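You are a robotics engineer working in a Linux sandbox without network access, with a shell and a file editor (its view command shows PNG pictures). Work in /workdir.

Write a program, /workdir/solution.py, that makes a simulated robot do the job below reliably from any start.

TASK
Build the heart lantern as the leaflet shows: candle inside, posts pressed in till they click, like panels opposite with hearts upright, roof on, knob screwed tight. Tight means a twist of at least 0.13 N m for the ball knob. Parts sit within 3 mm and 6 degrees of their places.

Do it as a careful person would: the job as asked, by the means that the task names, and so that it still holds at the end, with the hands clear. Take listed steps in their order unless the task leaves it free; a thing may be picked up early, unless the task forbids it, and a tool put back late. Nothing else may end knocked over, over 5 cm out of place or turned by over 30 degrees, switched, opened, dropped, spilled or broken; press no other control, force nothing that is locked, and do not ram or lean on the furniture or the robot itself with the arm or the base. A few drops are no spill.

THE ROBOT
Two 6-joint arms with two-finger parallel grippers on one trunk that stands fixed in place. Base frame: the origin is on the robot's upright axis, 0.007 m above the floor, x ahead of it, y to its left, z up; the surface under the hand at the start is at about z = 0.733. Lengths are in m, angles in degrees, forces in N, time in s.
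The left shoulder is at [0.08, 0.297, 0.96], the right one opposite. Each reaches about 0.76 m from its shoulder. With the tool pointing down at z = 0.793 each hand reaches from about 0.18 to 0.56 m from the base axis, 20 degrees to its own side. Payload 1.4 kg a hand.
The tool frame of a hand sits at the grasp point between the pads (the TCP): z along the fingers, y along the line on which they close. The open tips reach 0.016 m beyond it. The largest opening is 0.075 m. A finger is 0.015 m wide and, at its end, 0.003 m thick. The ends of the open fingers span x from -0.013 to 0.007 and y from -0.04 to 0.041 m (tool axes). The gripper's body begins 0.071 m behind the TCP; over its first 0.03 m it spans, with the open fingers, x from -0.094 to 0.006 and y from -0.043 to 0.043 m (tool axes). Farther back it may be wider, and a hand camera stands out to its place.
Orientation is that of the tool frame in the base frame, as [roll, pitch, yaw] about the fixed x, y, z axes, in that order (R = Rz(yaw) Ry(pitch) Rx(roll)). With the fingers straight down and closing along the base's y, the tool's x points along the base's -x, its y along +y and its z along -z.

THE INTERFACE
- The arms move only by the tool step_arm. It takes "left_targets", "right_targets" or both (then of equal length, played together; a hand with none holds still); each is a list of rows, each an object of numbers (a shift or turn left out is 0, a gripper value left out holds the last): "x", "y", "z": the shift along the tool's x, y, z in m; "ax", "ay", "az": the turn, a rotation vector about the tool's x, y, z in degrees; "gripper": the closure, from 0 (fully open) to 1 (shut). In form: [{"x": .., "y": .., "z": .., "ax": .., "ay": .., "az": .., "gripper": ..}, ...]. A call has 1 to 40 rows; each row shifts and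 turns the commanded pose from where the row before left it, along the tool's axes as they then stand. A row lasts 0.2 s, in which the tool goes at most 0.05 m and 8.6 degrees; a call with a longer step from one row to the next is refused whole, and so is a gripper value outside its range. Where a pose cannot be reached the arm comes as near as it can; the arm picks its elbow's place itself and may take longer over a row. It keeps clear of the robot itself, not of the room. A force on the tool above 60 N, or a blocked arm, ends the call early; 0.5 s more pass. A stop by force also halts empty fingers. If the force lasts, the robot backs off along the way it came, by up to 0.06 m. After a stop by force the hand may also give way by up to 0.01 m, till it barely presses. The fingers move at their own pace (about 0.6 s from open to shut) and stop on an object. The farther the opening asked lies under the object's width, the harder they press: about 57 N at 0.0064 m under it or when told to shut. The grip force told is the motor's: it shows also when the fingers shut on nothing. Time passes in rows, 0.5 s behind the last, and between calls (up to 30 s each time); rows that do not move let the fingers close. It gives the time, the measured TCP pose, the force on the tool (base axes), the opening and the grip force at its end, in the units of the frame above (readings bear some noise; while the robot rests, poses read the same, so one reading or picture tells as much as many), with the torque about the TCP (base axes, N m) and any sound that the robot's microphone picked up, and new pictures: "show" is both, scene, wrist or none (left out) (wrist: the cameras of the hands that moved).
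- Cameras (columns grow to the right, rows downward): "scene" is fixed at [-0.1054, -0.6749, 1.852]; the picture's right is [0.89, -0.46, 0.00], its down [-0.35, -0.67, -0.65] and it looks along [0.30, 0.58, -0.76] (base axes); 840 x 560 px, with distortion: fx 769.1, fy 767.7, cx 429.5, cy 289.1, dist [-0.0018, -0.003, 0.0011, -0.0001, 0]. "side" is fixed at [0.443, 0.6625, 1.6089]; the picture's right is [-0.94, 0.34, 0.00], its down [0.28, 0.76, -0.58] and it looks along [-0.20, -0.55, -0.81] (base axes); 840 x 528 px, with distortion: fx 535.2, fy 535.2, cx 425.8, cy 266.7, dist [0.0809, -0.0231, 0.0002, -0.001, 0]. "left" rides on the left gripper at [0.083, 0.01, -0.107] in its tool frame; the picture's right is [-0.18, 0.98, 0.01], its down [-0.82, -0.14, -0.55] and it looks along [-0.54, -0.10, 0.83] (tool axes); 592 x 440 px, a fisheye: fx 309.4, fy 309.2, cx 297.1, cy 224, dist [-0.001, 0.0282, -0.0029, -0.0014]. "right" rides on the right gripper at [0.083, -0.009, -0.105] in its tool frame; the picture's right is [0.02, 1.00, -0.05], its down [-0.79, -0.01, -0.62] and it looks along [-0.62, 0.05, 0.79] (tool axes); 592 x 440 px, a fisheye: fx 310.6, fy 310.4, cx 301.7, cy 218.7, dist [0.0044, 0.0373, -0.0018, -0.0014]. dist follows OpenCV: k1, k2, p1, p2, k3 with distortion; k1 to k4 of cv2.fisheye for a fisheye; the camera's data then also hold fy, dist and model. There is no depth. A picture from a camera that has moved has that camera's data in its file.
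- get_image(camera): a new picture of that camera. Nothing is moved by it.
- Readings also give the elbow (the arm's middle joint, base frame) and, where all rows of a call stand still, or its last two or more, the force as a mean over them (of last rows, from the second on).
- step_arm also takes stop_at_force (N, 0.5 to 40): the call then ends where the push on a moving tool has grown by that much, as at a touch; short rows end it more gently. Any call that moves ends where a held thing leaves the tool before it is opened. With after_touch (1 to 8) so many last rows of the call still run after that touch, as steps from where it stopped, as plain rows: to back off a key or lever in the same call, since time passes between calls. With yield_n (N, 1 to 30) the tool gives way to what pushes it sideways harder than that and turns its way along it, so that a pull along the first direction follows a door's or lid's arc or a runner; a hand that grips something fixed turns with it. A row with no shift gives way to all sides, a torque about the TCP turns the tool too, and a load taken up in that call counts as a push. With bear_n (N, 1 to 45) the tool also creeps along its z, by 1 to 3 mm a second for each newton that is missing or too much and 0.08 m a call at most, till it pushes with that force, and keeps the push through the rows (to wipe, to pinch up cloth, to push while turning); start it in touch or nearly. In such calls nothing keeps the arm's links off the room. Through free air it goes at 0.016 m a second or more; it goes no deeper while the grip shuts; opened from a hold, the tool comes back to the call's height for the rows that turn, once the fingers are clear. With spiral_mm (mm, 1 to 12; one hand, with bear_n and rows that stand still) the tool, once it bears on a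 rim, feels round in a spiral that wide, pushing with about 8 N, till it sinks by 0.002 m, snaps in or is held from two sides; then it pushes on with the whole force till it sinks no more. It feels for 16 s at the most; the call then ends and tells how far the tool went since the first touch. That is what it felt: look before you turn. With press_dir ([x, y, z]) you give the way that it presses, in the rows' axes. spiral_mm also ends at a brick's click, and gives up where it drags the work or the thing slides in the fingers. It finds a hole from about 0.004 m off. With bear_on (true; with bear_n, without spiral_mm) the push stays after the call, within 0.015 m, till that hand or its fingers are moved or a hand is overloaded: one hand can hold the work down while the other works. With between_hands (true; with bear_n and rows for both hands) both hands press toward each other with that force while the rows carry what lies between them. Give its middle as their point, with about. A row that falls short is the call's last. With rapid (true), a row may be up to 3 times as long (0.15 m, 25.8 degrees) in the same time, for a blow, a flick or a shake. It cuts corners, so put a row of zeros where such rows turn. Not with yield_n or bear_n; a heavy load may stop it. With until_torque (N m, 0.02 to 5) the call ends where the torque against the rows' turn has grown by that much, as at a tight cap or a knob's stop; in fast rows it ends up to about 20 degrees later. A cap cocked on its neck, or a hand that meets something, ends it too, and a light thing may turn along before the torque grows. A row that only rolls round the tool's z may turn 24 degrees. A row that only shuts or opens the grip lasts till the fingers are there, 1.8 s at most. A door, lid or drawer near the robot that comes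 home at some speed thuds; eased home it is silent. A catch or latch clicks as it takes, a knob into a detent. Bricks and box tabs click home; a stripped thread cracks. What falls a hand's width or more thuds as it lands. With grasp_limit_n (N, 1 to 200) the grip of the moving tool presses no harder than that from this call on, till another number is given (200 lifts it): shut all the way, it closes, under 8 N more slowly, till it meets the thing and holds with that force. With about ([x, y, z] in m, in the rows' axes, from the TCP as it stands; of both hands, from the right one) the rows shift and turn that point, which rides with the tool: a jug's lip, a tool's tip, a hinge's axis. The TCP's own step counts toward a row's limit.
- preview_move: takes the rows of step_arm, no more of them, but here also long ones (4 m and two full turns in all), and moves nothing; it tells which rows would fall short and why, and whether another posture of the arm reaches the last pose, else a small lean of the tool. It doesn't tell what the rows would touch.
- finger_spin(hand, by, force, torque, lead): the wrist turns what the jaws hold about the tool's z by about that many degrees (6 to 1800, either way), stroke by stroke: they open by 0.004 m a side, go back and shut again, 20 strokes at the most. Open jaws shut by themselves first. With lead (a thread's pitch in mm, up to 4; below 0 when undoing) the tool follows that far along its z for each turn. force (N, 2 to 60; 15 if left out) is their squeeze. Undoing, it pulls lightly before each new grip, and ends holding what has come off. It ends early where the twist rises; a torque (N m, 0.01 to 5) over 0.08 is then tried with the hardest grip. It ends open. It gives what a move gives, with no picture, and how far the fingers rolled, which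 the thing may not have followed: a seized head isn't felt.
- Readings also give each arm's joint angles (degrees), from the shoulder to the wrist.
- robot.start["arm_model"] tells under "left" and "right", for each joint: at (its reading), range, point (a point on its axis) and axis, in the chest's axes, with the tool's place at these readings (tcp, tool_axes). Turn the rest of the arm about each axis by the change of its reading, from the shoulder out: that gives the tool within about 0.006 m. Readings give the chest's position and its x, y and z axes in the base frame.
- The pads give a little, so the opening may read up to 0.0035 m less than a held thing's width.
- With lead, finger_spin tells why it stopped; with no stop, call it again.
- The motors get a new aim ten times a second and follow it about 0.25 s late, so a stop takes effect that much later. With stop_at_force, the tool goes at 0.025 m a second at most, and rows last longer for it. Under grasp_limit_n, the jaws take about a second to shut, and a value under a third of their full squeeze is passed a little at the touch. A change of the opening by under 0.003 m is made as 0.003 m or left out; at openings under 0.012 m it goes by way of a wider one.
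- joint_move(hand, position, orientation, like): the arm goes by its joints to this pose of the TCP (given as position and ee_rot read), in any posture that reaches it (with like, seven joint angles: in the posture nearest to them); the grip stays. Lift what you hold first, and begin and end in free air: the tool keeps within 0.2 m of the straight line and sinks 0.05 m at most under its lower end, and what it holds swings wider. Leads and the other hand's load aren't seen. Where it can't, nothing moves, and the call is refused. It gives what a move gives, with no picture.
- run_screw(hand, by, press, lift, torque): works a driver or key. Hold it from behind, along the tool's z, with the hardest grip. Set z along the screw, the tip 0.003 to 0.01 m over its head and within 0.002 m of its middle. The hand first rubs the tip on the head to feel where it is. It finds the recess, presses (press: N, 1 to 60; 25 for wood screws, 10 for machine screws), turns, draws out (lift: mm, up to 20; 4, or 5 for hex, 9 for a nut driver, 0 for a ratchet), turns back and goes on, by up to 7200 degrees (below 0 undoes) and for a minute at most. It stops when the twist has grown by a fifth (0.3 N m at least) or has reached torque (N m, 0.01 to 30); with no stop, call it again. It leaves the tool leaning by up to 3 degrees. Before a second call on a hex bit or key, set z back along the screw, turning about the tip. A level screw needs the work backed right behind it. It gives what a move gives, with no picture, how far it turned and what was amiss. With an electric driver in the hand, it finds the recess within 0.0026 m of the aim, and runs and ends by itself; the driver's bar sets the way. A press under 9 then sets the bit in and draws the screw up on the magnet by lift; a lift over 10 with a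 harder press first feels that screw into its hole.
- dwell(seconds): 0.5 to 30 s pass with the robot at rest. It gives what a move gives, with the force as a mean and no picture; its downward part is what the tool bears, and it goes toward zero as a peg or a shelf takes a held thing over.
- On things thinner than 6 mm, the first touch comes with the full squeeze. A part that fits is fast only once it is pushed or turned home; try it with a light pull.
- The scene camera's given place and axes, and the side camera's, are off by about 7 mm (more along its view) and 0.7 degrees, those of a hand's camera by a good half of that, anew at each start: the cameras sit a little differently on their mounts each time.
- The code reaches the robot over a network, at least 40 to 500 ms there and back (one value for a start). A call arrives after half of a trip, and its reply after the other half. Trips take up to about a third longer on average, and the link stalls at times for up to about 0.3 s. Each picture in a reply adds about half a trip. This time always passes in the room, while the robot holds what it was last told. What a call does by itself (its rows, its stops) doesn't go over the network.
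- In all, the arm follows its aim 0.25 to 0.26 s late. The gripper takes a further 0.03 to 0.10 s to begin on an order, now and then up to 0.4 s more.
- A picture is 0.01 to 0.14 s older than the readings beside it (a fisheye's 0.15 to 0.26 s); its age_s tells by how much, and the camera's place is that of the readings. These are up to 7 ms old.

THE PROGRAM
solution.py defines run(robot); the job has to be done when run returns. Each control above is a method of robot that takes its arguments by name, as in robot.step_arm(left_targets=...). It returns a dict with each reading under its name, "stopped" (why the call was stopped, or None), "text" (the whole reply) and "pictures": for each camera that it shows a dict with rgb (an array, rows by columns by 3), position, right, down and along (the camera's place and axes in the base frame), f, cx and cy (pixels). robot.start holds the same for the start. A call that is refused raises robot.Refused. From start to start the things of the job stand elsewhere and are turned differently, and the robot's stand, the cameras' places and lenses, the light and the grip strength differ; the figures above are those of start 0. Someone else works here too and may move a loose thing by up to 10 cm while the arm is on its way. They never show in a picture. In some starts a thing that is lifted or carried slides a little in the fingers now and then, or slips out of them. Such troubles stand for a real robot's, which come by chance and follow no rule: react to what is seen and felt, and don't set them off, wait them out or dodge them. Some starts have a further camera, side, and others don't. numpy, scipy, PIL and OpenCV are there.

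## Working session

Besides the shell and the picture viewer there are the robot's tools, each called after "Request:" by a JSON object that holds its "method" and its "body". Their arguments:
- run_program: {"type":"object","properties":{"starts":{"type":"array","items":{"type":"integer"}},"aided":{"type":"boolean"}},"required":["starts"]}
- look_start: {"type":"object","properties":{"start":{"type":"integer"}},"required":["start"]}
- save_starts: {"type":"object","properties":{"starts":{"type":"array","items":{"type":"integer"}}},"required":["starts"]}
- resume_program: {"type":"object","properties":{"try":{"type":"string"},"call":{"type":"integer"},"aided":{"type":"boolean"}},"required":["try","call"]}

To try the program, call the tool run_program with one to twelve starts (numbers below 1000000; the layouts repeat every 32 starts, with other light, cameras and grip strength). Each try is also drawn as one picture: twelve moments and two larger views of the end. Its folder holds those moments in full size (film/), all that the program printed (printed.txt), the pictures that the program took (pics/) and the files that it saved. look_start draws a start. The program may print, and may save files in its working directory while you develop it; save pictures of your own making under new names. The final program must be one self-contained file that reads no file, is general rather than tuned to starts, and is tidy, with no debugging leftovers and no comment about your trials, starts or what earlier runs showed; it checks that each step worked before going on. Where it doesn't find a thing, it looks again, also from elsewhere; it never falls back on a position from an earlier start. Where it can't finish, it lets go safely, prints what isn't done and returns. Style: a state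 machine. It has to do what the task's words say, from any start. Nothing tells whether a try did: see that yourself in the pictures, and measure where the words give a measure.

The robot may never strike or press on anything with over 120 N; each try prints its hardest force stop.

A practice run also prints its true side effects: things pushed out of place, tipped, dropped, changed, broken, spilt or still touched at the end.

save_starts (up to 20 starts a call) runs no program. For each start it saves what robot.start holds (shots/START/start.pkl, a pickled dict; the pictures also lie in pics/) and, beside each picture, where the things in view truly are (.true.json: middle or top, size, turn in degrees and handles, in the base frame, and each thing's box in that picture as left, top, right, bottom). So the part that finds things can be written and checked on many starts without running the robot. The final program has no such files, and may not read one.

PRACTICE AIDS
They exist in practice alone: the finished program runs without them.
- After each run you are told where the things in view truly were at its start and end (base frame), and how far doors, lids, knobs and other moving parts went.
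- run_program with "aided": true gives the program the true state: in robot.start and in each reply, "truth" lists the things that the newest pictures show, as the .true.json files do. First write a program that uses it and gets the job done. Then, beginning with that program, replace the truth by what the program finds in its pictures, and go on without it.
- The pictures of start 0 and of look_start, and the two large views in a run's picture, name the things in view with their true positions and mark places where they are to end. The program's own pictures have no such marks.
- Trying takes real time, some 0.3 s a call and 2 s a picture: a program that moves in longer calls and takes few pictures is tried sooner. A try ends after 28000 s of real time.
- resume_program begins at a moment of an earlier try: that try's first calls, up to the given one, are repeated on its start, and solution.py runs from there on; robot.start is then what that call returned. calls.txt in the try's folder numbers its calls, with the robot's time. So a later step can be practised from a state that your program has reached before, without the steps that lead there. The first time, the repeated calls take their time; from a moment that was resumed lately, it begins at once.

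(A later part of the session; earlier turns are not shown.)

Request:
{"method": "run_program", "body": {"starts": [1093,1095,1065,1053,1070,1071,1073,1075,1076,1049,1051,1054]}}

```text
start 1093: the program ran to its end; ended at 2031 s after 1018 calls; force stops 0; side effects: none; picture: runs/037_start1093/film.png
truly, at the start (base frame, m): lantern base middle [0.405, 0.132, 0.771], turned -57.0 degrees; flameless candle middle [0.303, -0.03, 0.796], turned 133.0 degrees; lantern panel middle [0.385, 0.375, 0.821], turned 99.0 degrees; lantern panel middle [0.425, 0.383, 0.821], turned 99.0 degrees; lantern panel middle [0.266, 0.359, 0.821], turned 99.0 degrees; lantern panel middle [0.316, 0.367, 0.821], turned 99.0 degrees; lantern roof middle [0.355, -0.22, 0.791], turned -84.0 degrees; lantern post middle [0.518, -0.055, 0.829], turned -87.0 degrees; lantern post middle [0.527, -0.113, 0.829], turned -167.0 degrees; lantern post middle [0.536, -0.171, 0.829], turned -75.0 degrees; lantern post middle [0.545, -0.229, 0.829], turned 99.0 degrees; ball knob middle [0.2, 0.134, 0.769], turned -69.0 degrees; lantern project board middle [0.364, 0.103, 0.751], turned -79.0 degrees; panel rack middle [0.343, 0.371, 0.769], turned -171.0 degrees; post rack middle [0.532, -0.142, 0.766], turned -81.0 degrees
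truly, at the end (base frame, m): lantern base middle [0.405, 0.133, 0.771], turned -66.0 degrees; flameless candle middle [0.405, 0.133, 0.819], turned 153.0 degrees; lantern panel middle [0.45, 0.154, 0.836], turned -66.0 degrees; lantern panel middle [0.424, 0.089, 0.836], turned 24.0 degrees; lantern panel middle [0.384, 0.177, 0.836], turned 25.0 degrees; lantern panel middle [0.36, 0.113, 0.836], turned -66.0 degrees; lantern roof middle [0.405, 0.133, 0.922], turned 23.0 degrees; lantern post middle [0.429, 0.198, 0.832], turned -66.0 degrees; lantern post middle [0.47, 0.109, 0.832], turned -156.0 degrees; lantern post middle [0.38, 0.068, 0.832], turned -66.0 degrees; lantern post middle [0.34, 0.157, 0.832], turned 113.0 degrees; ball knob middle [0.405, 0.133, 0.961], turned 32.0 degrees; panel rack middle [0.343, 0.371, 0.769], turned -171.0 degrees; lantern project board middle [0.364, 0.103, 0.751], turned -79.0 degrees

start 1095: the program ran to its end; ended at 2125 s after 964 calls; force stops 0; side effects: none; picture: runs/037_start1095/film.png
truly, at the start (base frame, m): lantern base middle [0.339, 0.129, 0.756], turned -18.0 degrees; flameless candle middle [0.185, 0.147, 0.782], turned 19.0 degrees; lantern panel middle [0.317, 0.464, 0.809], turned -168.0 degrees; lantern panel middle [0.317, 0.423, 0.809], turned -169.0 degrees; lantern panel middle [0.354, 0.297, 0.809], turned -168.0 degrees; lantern panel middle [0.341, 0.324, 0.809], turned -157.0 degrees; lantern roof middle [0.378, -0.172, 0.777], turned -102.0 degrees; lantern post middle [0.53, -0.18, 0.817], turned -77.0 degrees; lantern post middle [0.515, -0.12, 0.817], turned 13.0 degrees; lantern post middle [0.501, -0.059, 0.817], turned -173.0 degrees; lantern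 post middle [0.487, 0.002, 0.817], turned -173.0 degrees; ball knob middle [0.232, 0.027, 0.754], turned 123.0 degrees; lantern project board middle [0.343, 0.13, 0.736], turned -80.0 degrees; panel rack middle [0.336, 0.38, 0.754], turned -78.0 degrees; post rack middle [0.508, -0.089, 0.751], turned 103.0 degrees; lantern leaflet middle [0.674, 0.221, 0.856], turned -80.0 degrees
truly, at the end (base frame, m): lantern base middle [0.357, 0.13, 0.756], turned -90.0 degrees; flameless candle middle [0.357, 0.13, 0.807], turned 10.0 degrees; lantern panel middle [0.356, 0.079, 0.825], turned 180.0 degrees; lantern panel middle [0.409, 0.131, 0.825], turned 90.0 degrees; lantern panel middle [0.305, 0.131, 0.825], turned 90.0 degrees; lantern panel middle [0.357, 0.182, 0.825], turned -180.0 degrees; lantern roof middle [0.358, 0.131, 0.916], turned -91.0 degrees; lantern post middle [0.305, 0.182, 0.821], turned 0.0 degrees; lantern post middle [0.305, 0.079, 0.821], turned 0.0 degrees; lantern post middle [0.409, 0.078, 0.821], turned -180.0 degrees; lantern post middle [0.409, 0.182, 0.821], turned -179.0 degrees; ball knob middle [0.358, 0.131, 0.957], turned -98.0 degrees; panel rack middle [0.336, 0.381, 0.754], turned -78.0 degrees; lantern project board middle [0.343, 0.131, 0.736], turned -80.0 degrees
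Setback the left arm finds no free way

start 1065: the program ran to its end; ended at 1487 s after 877 calls; force stops 0; side effects: none; picture: runs/037_start1065/film.png
truly, at the start (base frame, m): lantern base middle [0.575, 0.067, 0.762], turned 161.0 degrees; flameless candle middle [0.479, 0.157, 0.786], turned 4.0 degrees; lantern panel middle [0.546, 0.352, 0.811], turned 153.0 degrees; lantern panel middle [0.518, 0.221, 0.811], turned -14.0 degrees; lantern panel middle [0.523, 0.25, 0.811], turned 154.0 degrees; lantern panel middle [0.539, 0.308, 0.811], turned -11.0 degrees; lantern roof middle [0.32, -0.173, 0.781], turned -139.0 degrees; lantern post middle [0.478, -0.097, 0.819], turned -84.0 degrees; lantern post middle [0.491, -0.154, 0.819], turned -167.0 degrees; lantern post middle [0.503, -0.211, 0.819], turned 18.0 degrees; lantern post middle [0.515, -0.268, 0.819], turned -82.0 degrees; ball knob middle [0.397, 0.122, 0.76], turned 152.0 degrees; post rack middle [0.497, -0.183, 0.757], turned -78.0 degrees; lantern project board middle [0.47, 0.069, 0.742], turned -103.0 degrees; panel rack middle [0.538, 0.298, 0.76], turned 76.0 degrees
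truly, at the end (base frame, m): lantern base middle [0.373, 0.046, 0.762], turned 180.0 degrees; flameless candle middle [0.372, 0.046, 0.81], turned -66.0 degrees; lantern panel middle [0.373, 0.095, 0.827], turned 180.0 degrees; lantern panel middle [0.421, 0.046, 0.827], turned -90.0 degrees; lantern panel middle [0.325, 0.047, 0.827], turned 90.0 degrees; lantern panel middle [0.373, -0.002, 0.827], turned 0.0 degrees; lantern roof middle [0.373, 0.046, 0.912], turned 179.0 degrees; lantern post middle [0.325, 0.094, 0.822], turned 1.0 degrees; lantern post middle [0.324, -0.002, 0.822], turned -180.0 degrees; lantern post middle [0.422, 0.094, 0.822], turned 0.0 degrees; lantern post middle [0.421, -0.003, 0.822], turned -90.0 degrees; ball knob middle [0.373, 0.046, 0.95], turned 41.0 degrees; panel rack middle [0.538, 0.298, 0.76], turned 76.0 degrees; post rack middle [0.496, -0.183, 0.757], turned -78.0 degrees; pink t-shirt middle [0.309, -0.772, 0.766], its own corners (two of the hem, then the upper outer ends) [[0.252, -0.739, 0.74], [0.259, -0.83, 0.74], [0.282, -0.864, 0.739], [0.286, -0.681, 0.739]], the middle of its top edge [0.401, -0.816, 0.74], 20% lying open

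start 1053: the program ran to its end; ended at 1812 s after 1067 calls; force stops 0; side effects: none; picture: runs/037_start1053/film.png
truly, at the start (base frame, m): lantern base middle [0.392, -0.084, 0.772], turned -85.0 degrees; flameless candle middle [0.562, -0.034, 0.799], turned -7.0 degrees; lantern panel middle [0.523, 0.072, 0.826], turned 7.0 degrees; lantern panel middle [0.519, 0.104, 0.826], turned -1.0 degrees; lantern panel middle [0.502, 0.244, 0.826], turned 7.0 degrees; lantern panel middle [0.509, 0.187, 0.826], turned 7.0 degrees; lantern roof middle [0.315, -0.459, 0.793], turned -167.0 degrees; lantern post middle [0.502, -0.216, 0.835], turned 84.0 degrees; lantern post middle [0.496, -0.279, 0.835], turned 85.0 degrees; lantern post middle [0.491, -0.341, 0.835], turned 85.0 degrees; lantern post middle [0.486, -0.404, 0.835], turned 92.0 degrees; ball knob middle [0.398, -0.188, 0.771], turned -10.0 degrees; post rack middle [0.494, -0.31, 0.767], turned -95.0 degrees; lantern project board middle [0.435, -0.075, 0.752], turned -100.0 degrees; panel rack middle [0.513, 0.158, 0.771], turned 97.0 degrees
truly, at the end (base frame, m): lantern base middle [0.393, -0.086, 0.772], turned -85.0 degrees; flameless candle middle [0.394, -0.086, 0.824], turned -7.0 degrees; lantern panel middle [0.398, -0.139, 0.843], turned 5.0 degrees; lantern panel middle [0.445, -0.081, 0.843], turned -85.0 degrees; lantern panel middle [0.341, -0.09, 0.843], turned -85.0 degrees; lantern panel middle [0.388, -0.034, 0.843], turned 6.0 degrees; lantern roof middle [0.393, -0.086, 0.935], turned -176.0 degrees; lantern post middle [0.441, -0.029, 0.838], turned 95.0 degrees; lantern post middle [0.336, -0.039, 0.838], turned -174.0 degrees; lantern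 post middle [0.346, -0.143, 0.838], turned 95.0 degrees; lantern post middle [0.45, -0.134, 0.838], turned 95.0 degrees; ball knob middle [0.393, -0.086, 0.977], turned -23.0 degrees; post rack middle [0.494, -0.31, 0.767], turned -94.0 degrees; panel rack middle [0.513, 0.158, 0.771], turned 97.0 degrees

start 1070: the program ran to its end; ended at 1585 s after 845 calls; force stops 0; side effects: none; picture: runs/037_start1070/film.png
truly, at the start (base frame, m): lantern base middle [0.432, -0.072, 0.756], turned -168.0 degrees; flameless candle middle [0.357, 0.172, 0.781], turned 111.0 degrees; lantern panel middle [0.531, 0.201, 0.806], turned 58.0 degrees; lantern panel middle [0.471, 0.244, 0.806], turned 56.0 degrees; lantern panel middle [0.405, 0.275, 0.806], turned 57.0 degrees; lantern panel middle [0.425, 0.267, 0.806], turned 58.0 degrees; lantern roof middle [0.335, -0.307, 0.776], turned 167.0 degrees; lantern post middle [0.53, -0.318, 0.815], turned -98.0 degrees; lantern post middle [0.538, -0.259, 0.815], turned 166.0 degrees; lantern post middle [0.547, -0.2, 0.815], turned -98.0 degrees; lantern post middle [0.555, -0.141, 0.815], turned 166.0 degrees; ball knob middle [0.522, -0.389, 0.754], turned -6.0 degrees; panel rack middle [0.462, 0.245, 0.754], turned 148.0 degrees
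truly, at the end (base frame, m): lantern base middle [0.431, -0.076, 0.756], turned 164.0 degrees; flameless candle middle [0.432, -0.076, 0.805], turned 37.0 degrees; lantern panel middle [0.479, -0.09, 0.822], turned -106.0 degrees; lantern panel middle [0.417, -0.123, 0.822], turned -16.0 degrees; lantern panel middle [0.445, -0.028, 0.822], turned -16.0 degrees; lantern panel middle [0.383, -0.062, 0.822], turned -106.0 degrees; lantern roof middle [0.431, -0.076, 0.909], turned 73.0 degrees; lantern post middle [0.397, -0.015, 0.818], turned -106.0 degrees; lantern post middle [0.465, -0.138, 0.818], turned 74.0 degrees; lantern post middle [0.37, -0.11, 0.818], turned -106.0 degrees; lantern post middle [0.493, -0.042, 0.818], turned 164.0 degrees; ball knob middle [0.431, -0.076, 0.949], turned -45.0 degrees; panel rack middle [0.462, 0.245, 0.754], turned 148.0 degrees; post rack middle [0.542, -0.23, 0.751], turned 82.0 degrees

start 1071: the program ran to its end; ended at 1689 s after 810 calls; force stops 0; side effects: none; picture: runs/037_start1071/film.png
truly, at the start (base frame, m): lantern base middle [0.305, 0.092, 0.774], turned -107.0 degrees; flameless candle middle [0.238, 0.276, 0.799], turned 165.0 degrees; lantern panel middle [0.367, 0.218, 0.825], turned 10.0 degrees; lantern panel middle [0.358, 0.272, 0.825], turned 10.0 degrees; lantern panel middle [0.339, 0.381, 0.825], turned 10.0 degrees; lantern panel middle [0.348, 0.327, 0.825], turned 10.0 degrees; lantern roof middle [0.366, -0.232, 0.794], turned -62.0 degrees; lantern post middle [0.581, -0.234, 0.833], turned -173.0 degrees; lantern post middle [0.57, -0.175, 0.833], turned 107.0 degrees; lantern post middle [0.559, -0.116, 0.833], turned -79.0 degrees; lantern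 post middle [0.548, -0.057, 0.833], turned 7.0 degrees; ball knob middle [0.449, 0.068, 0.772], turned -90.0 degrees; lantern project board middle [0.39, 0.052, 0.754], turned -76.0 degrees; panel rack middle [0.353, 0.3, 0.772], turned 100.0 degrees; post rack middle [0.564, -0.146, 0.769], turned 101.0 degrees; lantern leaflet middle [0.728, 0.025, 0.878], turned -85.0 degrees
truly, at the end (base frame, m): lantern base middle [0.306, 0.094, 0.774], turned -108.0 degrees; flameless candle middle [0.305, 0.094, 0.823], turned -66.0 degrees; lantern panel middle [0.321, 0.141, 0.841], turned -18.0 degrees; lantern panel middle [0.353, 0.079, 0.841], turned -108.0 degrees; lantern panel middle [0.258, 0.11, 0.841], turned -108.0 degrees; lantern panel middle [0.29, 0.047, 0.841], turned -18.0 degrees; lantern roof middle [0.307, 0.094, 0.928], turned -18.0 degrees; lantern post middle [0.243, 0.061, 0.836], turned 163.0 degrees; lantern post middle [0.338, 0.031, 0.836], turned 71.0 degrees; lantern post middle [0.369, 0.126, 0.836], turned -18.0 degrees; lantern post middle [0.274, 0.157, 0.836], turned 72.0 degrees; ball knob middle [0.307, 0.094, 0.968], turned -152.0 degrees; panel rack middle [0.353, 0.3, 0.772], turned 99.0 degrees
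Setback the knob is not where it was

start 1073: the program ran to its end; ended at 2143 s after 1042 calls; force stops 0; side effects: none; picture: runs/037_start1073/film.png
truly, at the start (base frame, m): lantern base middle [0.509, -0.046, 0.755], turned -51.0 degrees; flameless candle middle [0.314, 0.16, 0.779], turned 111.0 degrees; lantern panel middle [0.541, 0.224, 0.804], turned 113.0 degrees; lantern panel middle [0.471, 0.202, 0.804], turned 118.0 degrees; lantern panel middle [0.394, 0.161, 0.804], turned 113.0 degrees; lantern panel middle [0.443, 0.182, 0.804], turned 113.0 degrees; lantern roof middle [0.412, -0.387, 0.775], turned -158.0 degrees; lantern post middle [0.558, -0.354, 0.812], turned 10.0 degrees; lantern post middle [0.554, -0.296, 0.812], turned 0.0 degrees; lantern post middle [0.551, -0.238, 0.812], turned 90.0 degrees; lantern post middle [0.547, -0.181, 0.812], turned -86.0 degrees; ball knob middle [0.376, -0.111, 0.753], turned 4.0 degrees; post rack middle [0.553, -0.267, 0.75], turned 94.0 degrees; lantern project board middle [0.447, -0.039, 0.735], turned -88.0 degrees; panel rack middle [0.468, 0.192, 0.753], turned -157.0 degrees
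truly, at the end (base frame, m): lantern base middle [0.418, 0.001, 0.755], turned -92.0 degrees; flameless candle middle [0.418, 0.0, 0.803], turned -132.0 degrees; lantern panel middle [0.467, 0.0, 0.82], turned 88.0 degrees; lantern panel middle [0.419, 0.049, 0.82], turned 179.0 degrees; lantern panel middle [0.416, -0.047, 0.82], turned 179.0 degrees; lantern panel middle [0.37, 0.002, 0.82], turned 88.0 degrees; lantern roof middle [0.418, 0.001, 0.904], turned 177.0 degrees; lantern post middle [0.465, -0.049, 0.815], turned -2.0 degrees; lantern post middle [0.371, 0.051, 0.815], turned 88.0 degrees; lantern post middle [0.368, -0.046, 0.815], turned 88.0 degrees; lantern post middle [0.468, 0.048, 0.815], turned -92.0 degrees; ball knob middle [0.418, 0.001, 0.943], turned 119.0 degrees; panel rack middle [0.465, 0.191, 0.753], turned -158.0 degrees; post rack middle [0.552, -0.268, 0.75], turned 94.0 degrees

start 1075: the program ran to its end; ended at 1678 s after 1046 calls; force stops 0; side effects: none; picture: runs/037_start1075/film.png
truly, at the start (base frame, m): lantern base middle [0.399, 0.131, 0.766], turned 117.0 degrees; flameless candle middle [0.367, 0.502, 0.794], turned -169.0 degrees; lantern panel middle [0.343, 0.376, 0.821], turned -74.0 degrees; lantern panel middle [0.399, 0.392, 0.821], turned -74.0 degrees; lantern panel middle [0.513, 0.424, 0.821], turned -74.0 degrees; lantern panel middle [0.456, 0.408, 0.821], turned -74.0 degrees; lantern roof middle [0.381, -0.125, 0.788], turned 92.0 degrees; lantern post middle [0.575, -0.18, 0.83], turned 89.0 degrees; lantern post middle [0.574, -0.116, 0.83], turned -89.0 degrees; lantern post middle [0.572, -0.052, 0.83], turned -95.0 degrees; lantern post middle [0.571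, 0.013, 0.83], turned -91.0 degrees; ball knob middle [0.276, 0.076, 0.765], turned -26.0 degrees; lantern project board middle [0.435, 0.141, 0.745], turned -83.0 degrees; panel rack middle [0.428, 0.4, 0.765], turned 16.0 degrees; pink t-shirt middle [0.553, -0.689, 0.769], its own corners (two of the hem, then the upper outer ends) [[0.489, -0.678, 0.742], [0.526, -0.762, 0.742], [0.559, -0.785, 0.742], [0.501, -0.612, 0.742]], the middle of its top edge [0.655, -0.7, 0.743], 20% lying open
truly, at the end (base frame, m): lantern base middle [0.399, 0.129, 0.766], turned 117.0 degrees; flameless candle middle [0.4, 0.129, 0.819], turned -157.0 degrees; lantern panel middle [0.374, 0.177, 0.838], turned -153.0 degrees; lantern panel middle [0.447, 0.154, 0.838], turned 117.0 degrees; lantern panel middle [0.351, 0.106, 0.838], turned -63.0 degrees; lantern panel middle [0.423, 0.082, 0.838], turned -153.0 degrees; lantern roof middle [0.399, 0.13, 0.932], turned -154.0 degrees; lantern post middle [0.327, 0.153, 0.833], turned 117.0 degrees; lantern post middle [0.376, 0.057, 0.833], turned -63.0 degrees; lantern post middle [0.471, 0.106, 0.833], turned -63.0 degrees; lantern post middle [0.422, 0.202, 0.833], turned -63.0 degrees; ball knob middle [0.399, 0.13, 0.975], turned -172.0 degrees; panel rack middle [0.428, 0.4, 0.765], turned 16.0 degrees; lantern project board middle [0.434, 0.14, 0.745], turned -83.0 degrees

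start 1076: the program ran to its end; ended at 1806 s after 995 calls; force stops 0; side effects: none; picture: runs/037_start1076/film.png
truly, at the start (base frame, m): lantern base middle [0.327, 0.129, 0.768], turned 167.0 degrees; flameless candle middle [0.211, 0.221, 0.795], turned -162.0 degrees; lantern panel middle [0.294, 0.34, 0.821], turned -95.0 degrees; lantern panel middle [0.334, 0.336, 0.821], turned -95.0 degrees; lantern panel middle [0.432, 0.332, 0.821], turned -95.0 degrees; lantern panel middle [0.391, 0.331, 0.821], turned -95.0 degrees; lantern roof middle [0.346, -0.216, 0.79], turned -175.0 degrees; lantern post middle [0.539, -0.214, 0.83], turned -172.0 degrees; lantern post middle [0.533, -0.152, 0.83], turned -85.0 degrees; lantern post middle [0.527, -0.09, 0.83], turned -91.0 degrees; lantern post middle [0.522, -0.028, 0.83], turned -91.0 degrees; ball knob middle [0.269, -0.049, 0.767], turned 10.0 degrees; panel rack middle [0.362, 0.333, 0.767], turned -5.0 degrees; lantern project board middle [0.377, 0.106, 0.748], turned -76.0 degrees; lantern leaflet middle [0.685, 0.193, 0.872], turned -83.0 degrees; post rack middle [0.53, -0.121, 0.763], turned 95.0 degrees
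truly, at the end (base frame, m): lantern base middle [0.327, 0.138, 0.768], turned 165.0 degrees; flameless candle middle [0.327, 0.138, 0.82], turned -64.0 degrees; lantern panel middle [0.314, 0.088, 0.838], turned 165.0 degrees; lantern panel middle [0.277, 0.152, 0.838], turned 75.0 degrees; lantern panel middle [0.377, 0.125, 0.838], turned 75.0 degrees; lantern panel middle [0.34, 0.187, 0.838], turned 165.0 degrees; lantern roof middle [0.328, 0.138, 0.928], turned 164.0 degrees; lantern post middle [0.264, 0.101, 0.833], turned 165.0 degrees; lantern post middle [0.364, 0.074, 0.833], turned -16.0 degrees; lantern post middle [0.291, 0.201, 0.833], turned -15.0 degrees; lantern post middle [0.391, 0.174, 0.833], turned -16.0 degrees; ball knob middle [0.328, 0.138, 0.97], turned -46.0 degrees; panel rack middle [0.362, 0.334, 0.767], turned -5.0 degrees; lantern project board middle [0.378, 0.106, 0.748], turned -76.0 degrees

start 1049: the program ran to its end; ended at 1520 s after 832 calls; force stops 0; side effects: none; picture: runs/037_start1049/film.png
truly, at the start (base frame, m): lantern base middle [0.317, -0.065, 0.755], turned -3.0 degrees; flameless candle middle [0.243, 0.091, 0.78], turned -107.0 degrees; lantern panel middle [0.398, 0.252, 0.805], turned -159.0 degrees; lantern panel middle [0.406, 0.197, 0.805], turned -159.0 degrees; lantern panel middle [0.409, 0.166, 0.805], turned -154.0 degrees; lantern panel middle [0.446, 0.095, 0.805], turned -159.0 degrees; lantern roof middle [0.231, -0.386, 0.775], turned 170.0 degrees; lantern post middle [0.402, -0.385, 0.814], turned 148.0 degrees; lantern post middle [0.427, -0.332, 0.814], turned -116.0 degrees; lantern post middle [0.453, -0.279, 0.814], turned -20.0 degrees; lantern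 post middle [0.479, -0.225, 0.814], turned 150.0 degrees; ball knob middle [0.493, 0.028, 0.753], turned 103.0 degrees; post rack middle [0.44, -0.305, 0.75], turned 64.0 degrees; panel rack middle [0.416, 0.171, 0.754], turned -69.0 degrees; lantern project board middle [0.355, -0.065, 0.735], turned -96.0 degrees; lantern leaflet middle [0.666, -0.1, 0.858], turned -98.0 degrees
truly, at the end (base frame, m): lantern base middle [0.313, -0.063, 0.755], turned -13.0 degrees; flameless candle middle [0.313, -0.063, 0.804], turned -28.0 degrees; lantern panel middle [0.324, -0.014, 0.821], turned 167.0 degrees; lantern panel middle [0.265, -0.051, 0.821], turned 77.0 degrees; lantern panel middle [0.361, -0.073, 0.821], turned 77.0 degrees; lantern panel middle [0.301, -0.111, 0.821], turned 167.0 degrees; lantern roof middle [0.313, -0.063, 0.908], turned 165.0 degrees; lantern post middle [0.276, -0.003, 0.817], turned 166.0 degrees; lantern post middle [0.35, -0.122, 0.817], turned 167.0 degrees; lantern post middle [0.254, -0.099, 0.817], turned -104.0 degrees; lantern post middle [0.373, -0.026, 0.817], turned 76.0 degrees; ball knob middle [0.313, -0.063, 0.947], turned -33.0 degrees; post rack middle [0.44, -0.305, 0.75], turned 64.0 degrees; panel rack middle [0.416, 0.171, 0.754], turned -69.0 degrees

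start 1051: the program ran to its end; ended at 1341 s after 765 calls; force stops 0; side effects: none; picture: runs/037_start1051/film.png
truly, at the start (base frame, m): lantern base middle [0.357, 0.105, 0.756], turned -79.0 degrees; flameless candle middle [0.214, 0.108, 0.779], turned 15.0 degrees; lantern panel middle [0.408, 0.344, 0.803], turned -108.0 degrees; lantern panel middle [0.457, 0.328, 0.803], turned -108.0 degrees; lantern panel middle [0.33, 0.363, 0.803], turned 67.0 degrees; lantern panel middle [0.36, 0.359, 0.803], turned 72.0 degrees; lantern roof middle [0.354, -0.181, 0.775], turned -20.0 degrees; lantern post middle [0.529, -0.214, 0.811], turned 103.0 degrees; lantern post middle [0.52, -0.159, 0.811], turned 4.0 degrees; lantern post middle [0.51, -0.105, 0.811], turned -80.0 degrees; lantern post middle [0.501, -0.05, 0.811], turned 94.0 degrees; ball knob middle [0.505, 0.061, 0.754], turned -91.0 degrees; lantern project board middle [0.369, 0.113, 0.737], turned -82.0 degrees; panel rack middle [0.384, 0.352, 0.755], turned 162.0 degrees; lantern leaflet middle [0.678, 0.128, 0.862], turned -85.0 degrees; post rack middle [0.515, -0.132, 0.751], turned 100.0 degrees
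truly, at the end (base frame, m): lantern base middle [0.354, 0.111, 0.756], turned -84.0 degrees; flameless candle middle [0.354, 0.111, 0.802], turned -15.0 degrees; lantern panel middle [0.4, 0.116, 0.818], turned 97.0 degrees; lantern panel middle [0.359, 0.065, 0.818], turned -174.0 degrees; lantern panel middle [0.349, 0.157, 0.818], turned 7.0 degrees; lantern panel middle [0.308, 0.106, 0.818], turned -84.0 degrees; lantern roof middle [0.354, 0.111, 0.899], turned -85.0 degrees; lantern post middle [0.405, 0.07, 0.814], turned 96.0 degrees; lantern post middle [0.313, 0.06, 0.814], turned 6.0 degrees; lantern post middle [0.303, 0.152, 0.814], turned 6.0 degrees; lantern post middle [0.395, 0.162, 0.814], turned 96.0 degrees; ball knob middle [0.354, 0.111, 0.935], turned -89.0 degrees; panel rack middle [0.383, 0.352, 0.755], turned 162.0 degrees; lantern project board middle [0.369, 0.113, 0.737], turned -82.0 degrees

start 1054: the program ran to its end; ended at 1682 s after 1066 calls; force stops 0; side effects: none; picture: runs/037_start1054/film.png
truly, at the start (base frame, m): lantern base middle [0.482, -0.042, 0.761], turned 34.0 degrees; flameless candle middle [0.278, 0.305, 0.786], turned -98.0 degrees; lantern panel middle [0.333, 0.242, 0.811], turned -107.0 degrees; lantern panel middle [0.385, 0.226, 0.811], turned -107.0 degrees; lantern panel middle [0.488, 0.194, 0.811], turned 72.0 degrees; lantern panel middle [0.436, 0.21, 0.811], turned -107.0 degrees; lantern roof middle [0.361, -0.327, 0.781], turned 65.0 degrees; lantern post middle [0.592, -0.306, 0.82], turned -79.0 degrees; lantern post middle [0.581, -0.249, 0.82], turned -170.0 degrees; lantern post middle [0.569, -0.191, 0.82], turned -163.0 degrees; lantern post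 middle [0.558, -0.133, 0.82], turned 95.0 degrees; ball knob middle [0.235, 0.037, 0.759], turned -68.0 degrees; lantern project board middle [0.412, -0.007, 0.742], turned -81.0 degrees; panel rack middle [0.41, 0.218, 0.76], turned -17.0 degrees; post rack middle [0.575, -0.22, 0.756], turned 101.0 degrees
truly, at the end (base frame, m): lantern base middle [0.482, -0.044, 0.761], turned 33.0 degrees; flameless candle middle [0.483, -0.043, 0.81], turned 104.0 degrees; lantern panel middle [0.508, -0.085, 0.827], turned -147.0 degrees; lantern panel middle [0.441, -0.07, 0.827], turned 123.0 degrees; lantern panel middle [0.523, -0.017, 0.827], turned -57.0 degrees; lantern panel middle [0.455, -0.003, 0.827], turned -147.0 degrees; lantern roof middle [0.482, -0.043, 0.913], turned 32.0 degrees; lantern post middle [0.55, -0.058, 0.823], turned -57.0 degrees; lantern post middle [0.496, 0.024, 0.823], turned -146.0 degrees; lantern post middle [0.414, -0.029, 0.823], turned -148.0 degrees; lantern post middle [0.468, -0.112, 0.823], turned 34.0 degrees; ball knob middle [0.482, -0.043, 0.952], turned -158.0 degrees; panel rack middle [0.41, 0.218, 0.76], turned -17.0 degrees
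```

```bash
cd /workdir && ls && wc src/*
```

```text
build.py
dbg
dev
pics
plotlay.py
runs
sheet.py
shots
solution.py
src
start0
t1.py
t10.py
t11.py
t12.py
t13.py
t14.py
t15.py
t16.py
t17.py
t18.py
t19.py
t2.py
t20.py
t21.py
t22.py
t23.py
t24.py
t3.py
t30.py
t31.py
t32.py
t4.py
t40.py
t41.py
t42.py
t43.py
t44.py
t45.py
t46.py
t47.py
t5.py
t6.py
t7.py
t8.py
t9.py
truth.py
v
    32    166    999 src/00_head.py
   110    455   3757 src/10_geometry.py
   129   1054   8137 src/20_arm.py
   198   1491   9830 src/30_shapes.py
   192   1418  11033 src/40_vision.py
   453   2862  25055 src/50_world.py
   298   1814  16067 src/60_motion.py
   362   2719  21966 src/65_plan.py
   387   2013  18975 src/70_job.py
  2161  13992 115819 total
```

```bash
cd /workdir && export OMP_NUM_THREADS=1 OPENBLAS_NUM_THREADS=1; python3 dev/brief.py 037_start1070 200 | sed -e 's/<[0-9]* CONFIRM[^>]*>//g' | cut -c1-2500; python3 dev/brief.py 037_start1095 200 | sed -e 's/<[0-9]* CONFIRM[^>]*>//g' | cut -c1-2500
```

```text
037_start1070 |54:candL25.|90:postR25.3N |127:palmR209 |150:postR15.12 |190:postR15.12 |230:postR15.9 |268:paneL45(-1.42).|310:paneL35.|354:paneR55(-1.53).|397:paneL50.|441:roofR15.|479:knobR30. <521 STROKE 1 105 15.0 -0.058176995138862146> <845 FINISH 0> x19  21 42  [0.48 -0.14 5.63] base 11.4  [0.42 -0.06 0.65] base -16.4
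037_start1095 |89:candL10.|125:postL30.12 |165:postR25.21N |207:palmL521 |234:postR30.15 |276:postR15.15 |317:paneL35.|360:paneL15.|403:paneL20.|446:paneL20.|489:roofR35 <506 NOWAY left False> <506 NOWAY left False> <506 NOWAY left False>.|529:knobL20 <530 NOWAY left False> <530 NOWAY left False> <530 NOWAY left True> <530 SETBACK the left arm finds no free way> |586:knobL30 <587 NOWAY left False> <587 NOWAY left False> <602 NOWAY left False> <616 HOLE [0 0 1.] [-0.07 -0.01 1.] 4.0 1.22>|616:knobL30. <636 STROKE 0 120 10.0 -0.3555645515693038> <964 FINISH 0> x18  9 10 32  [0.38 0 6.17] base 0.1  [-0.13 0.18 0.49] base -0.3
```

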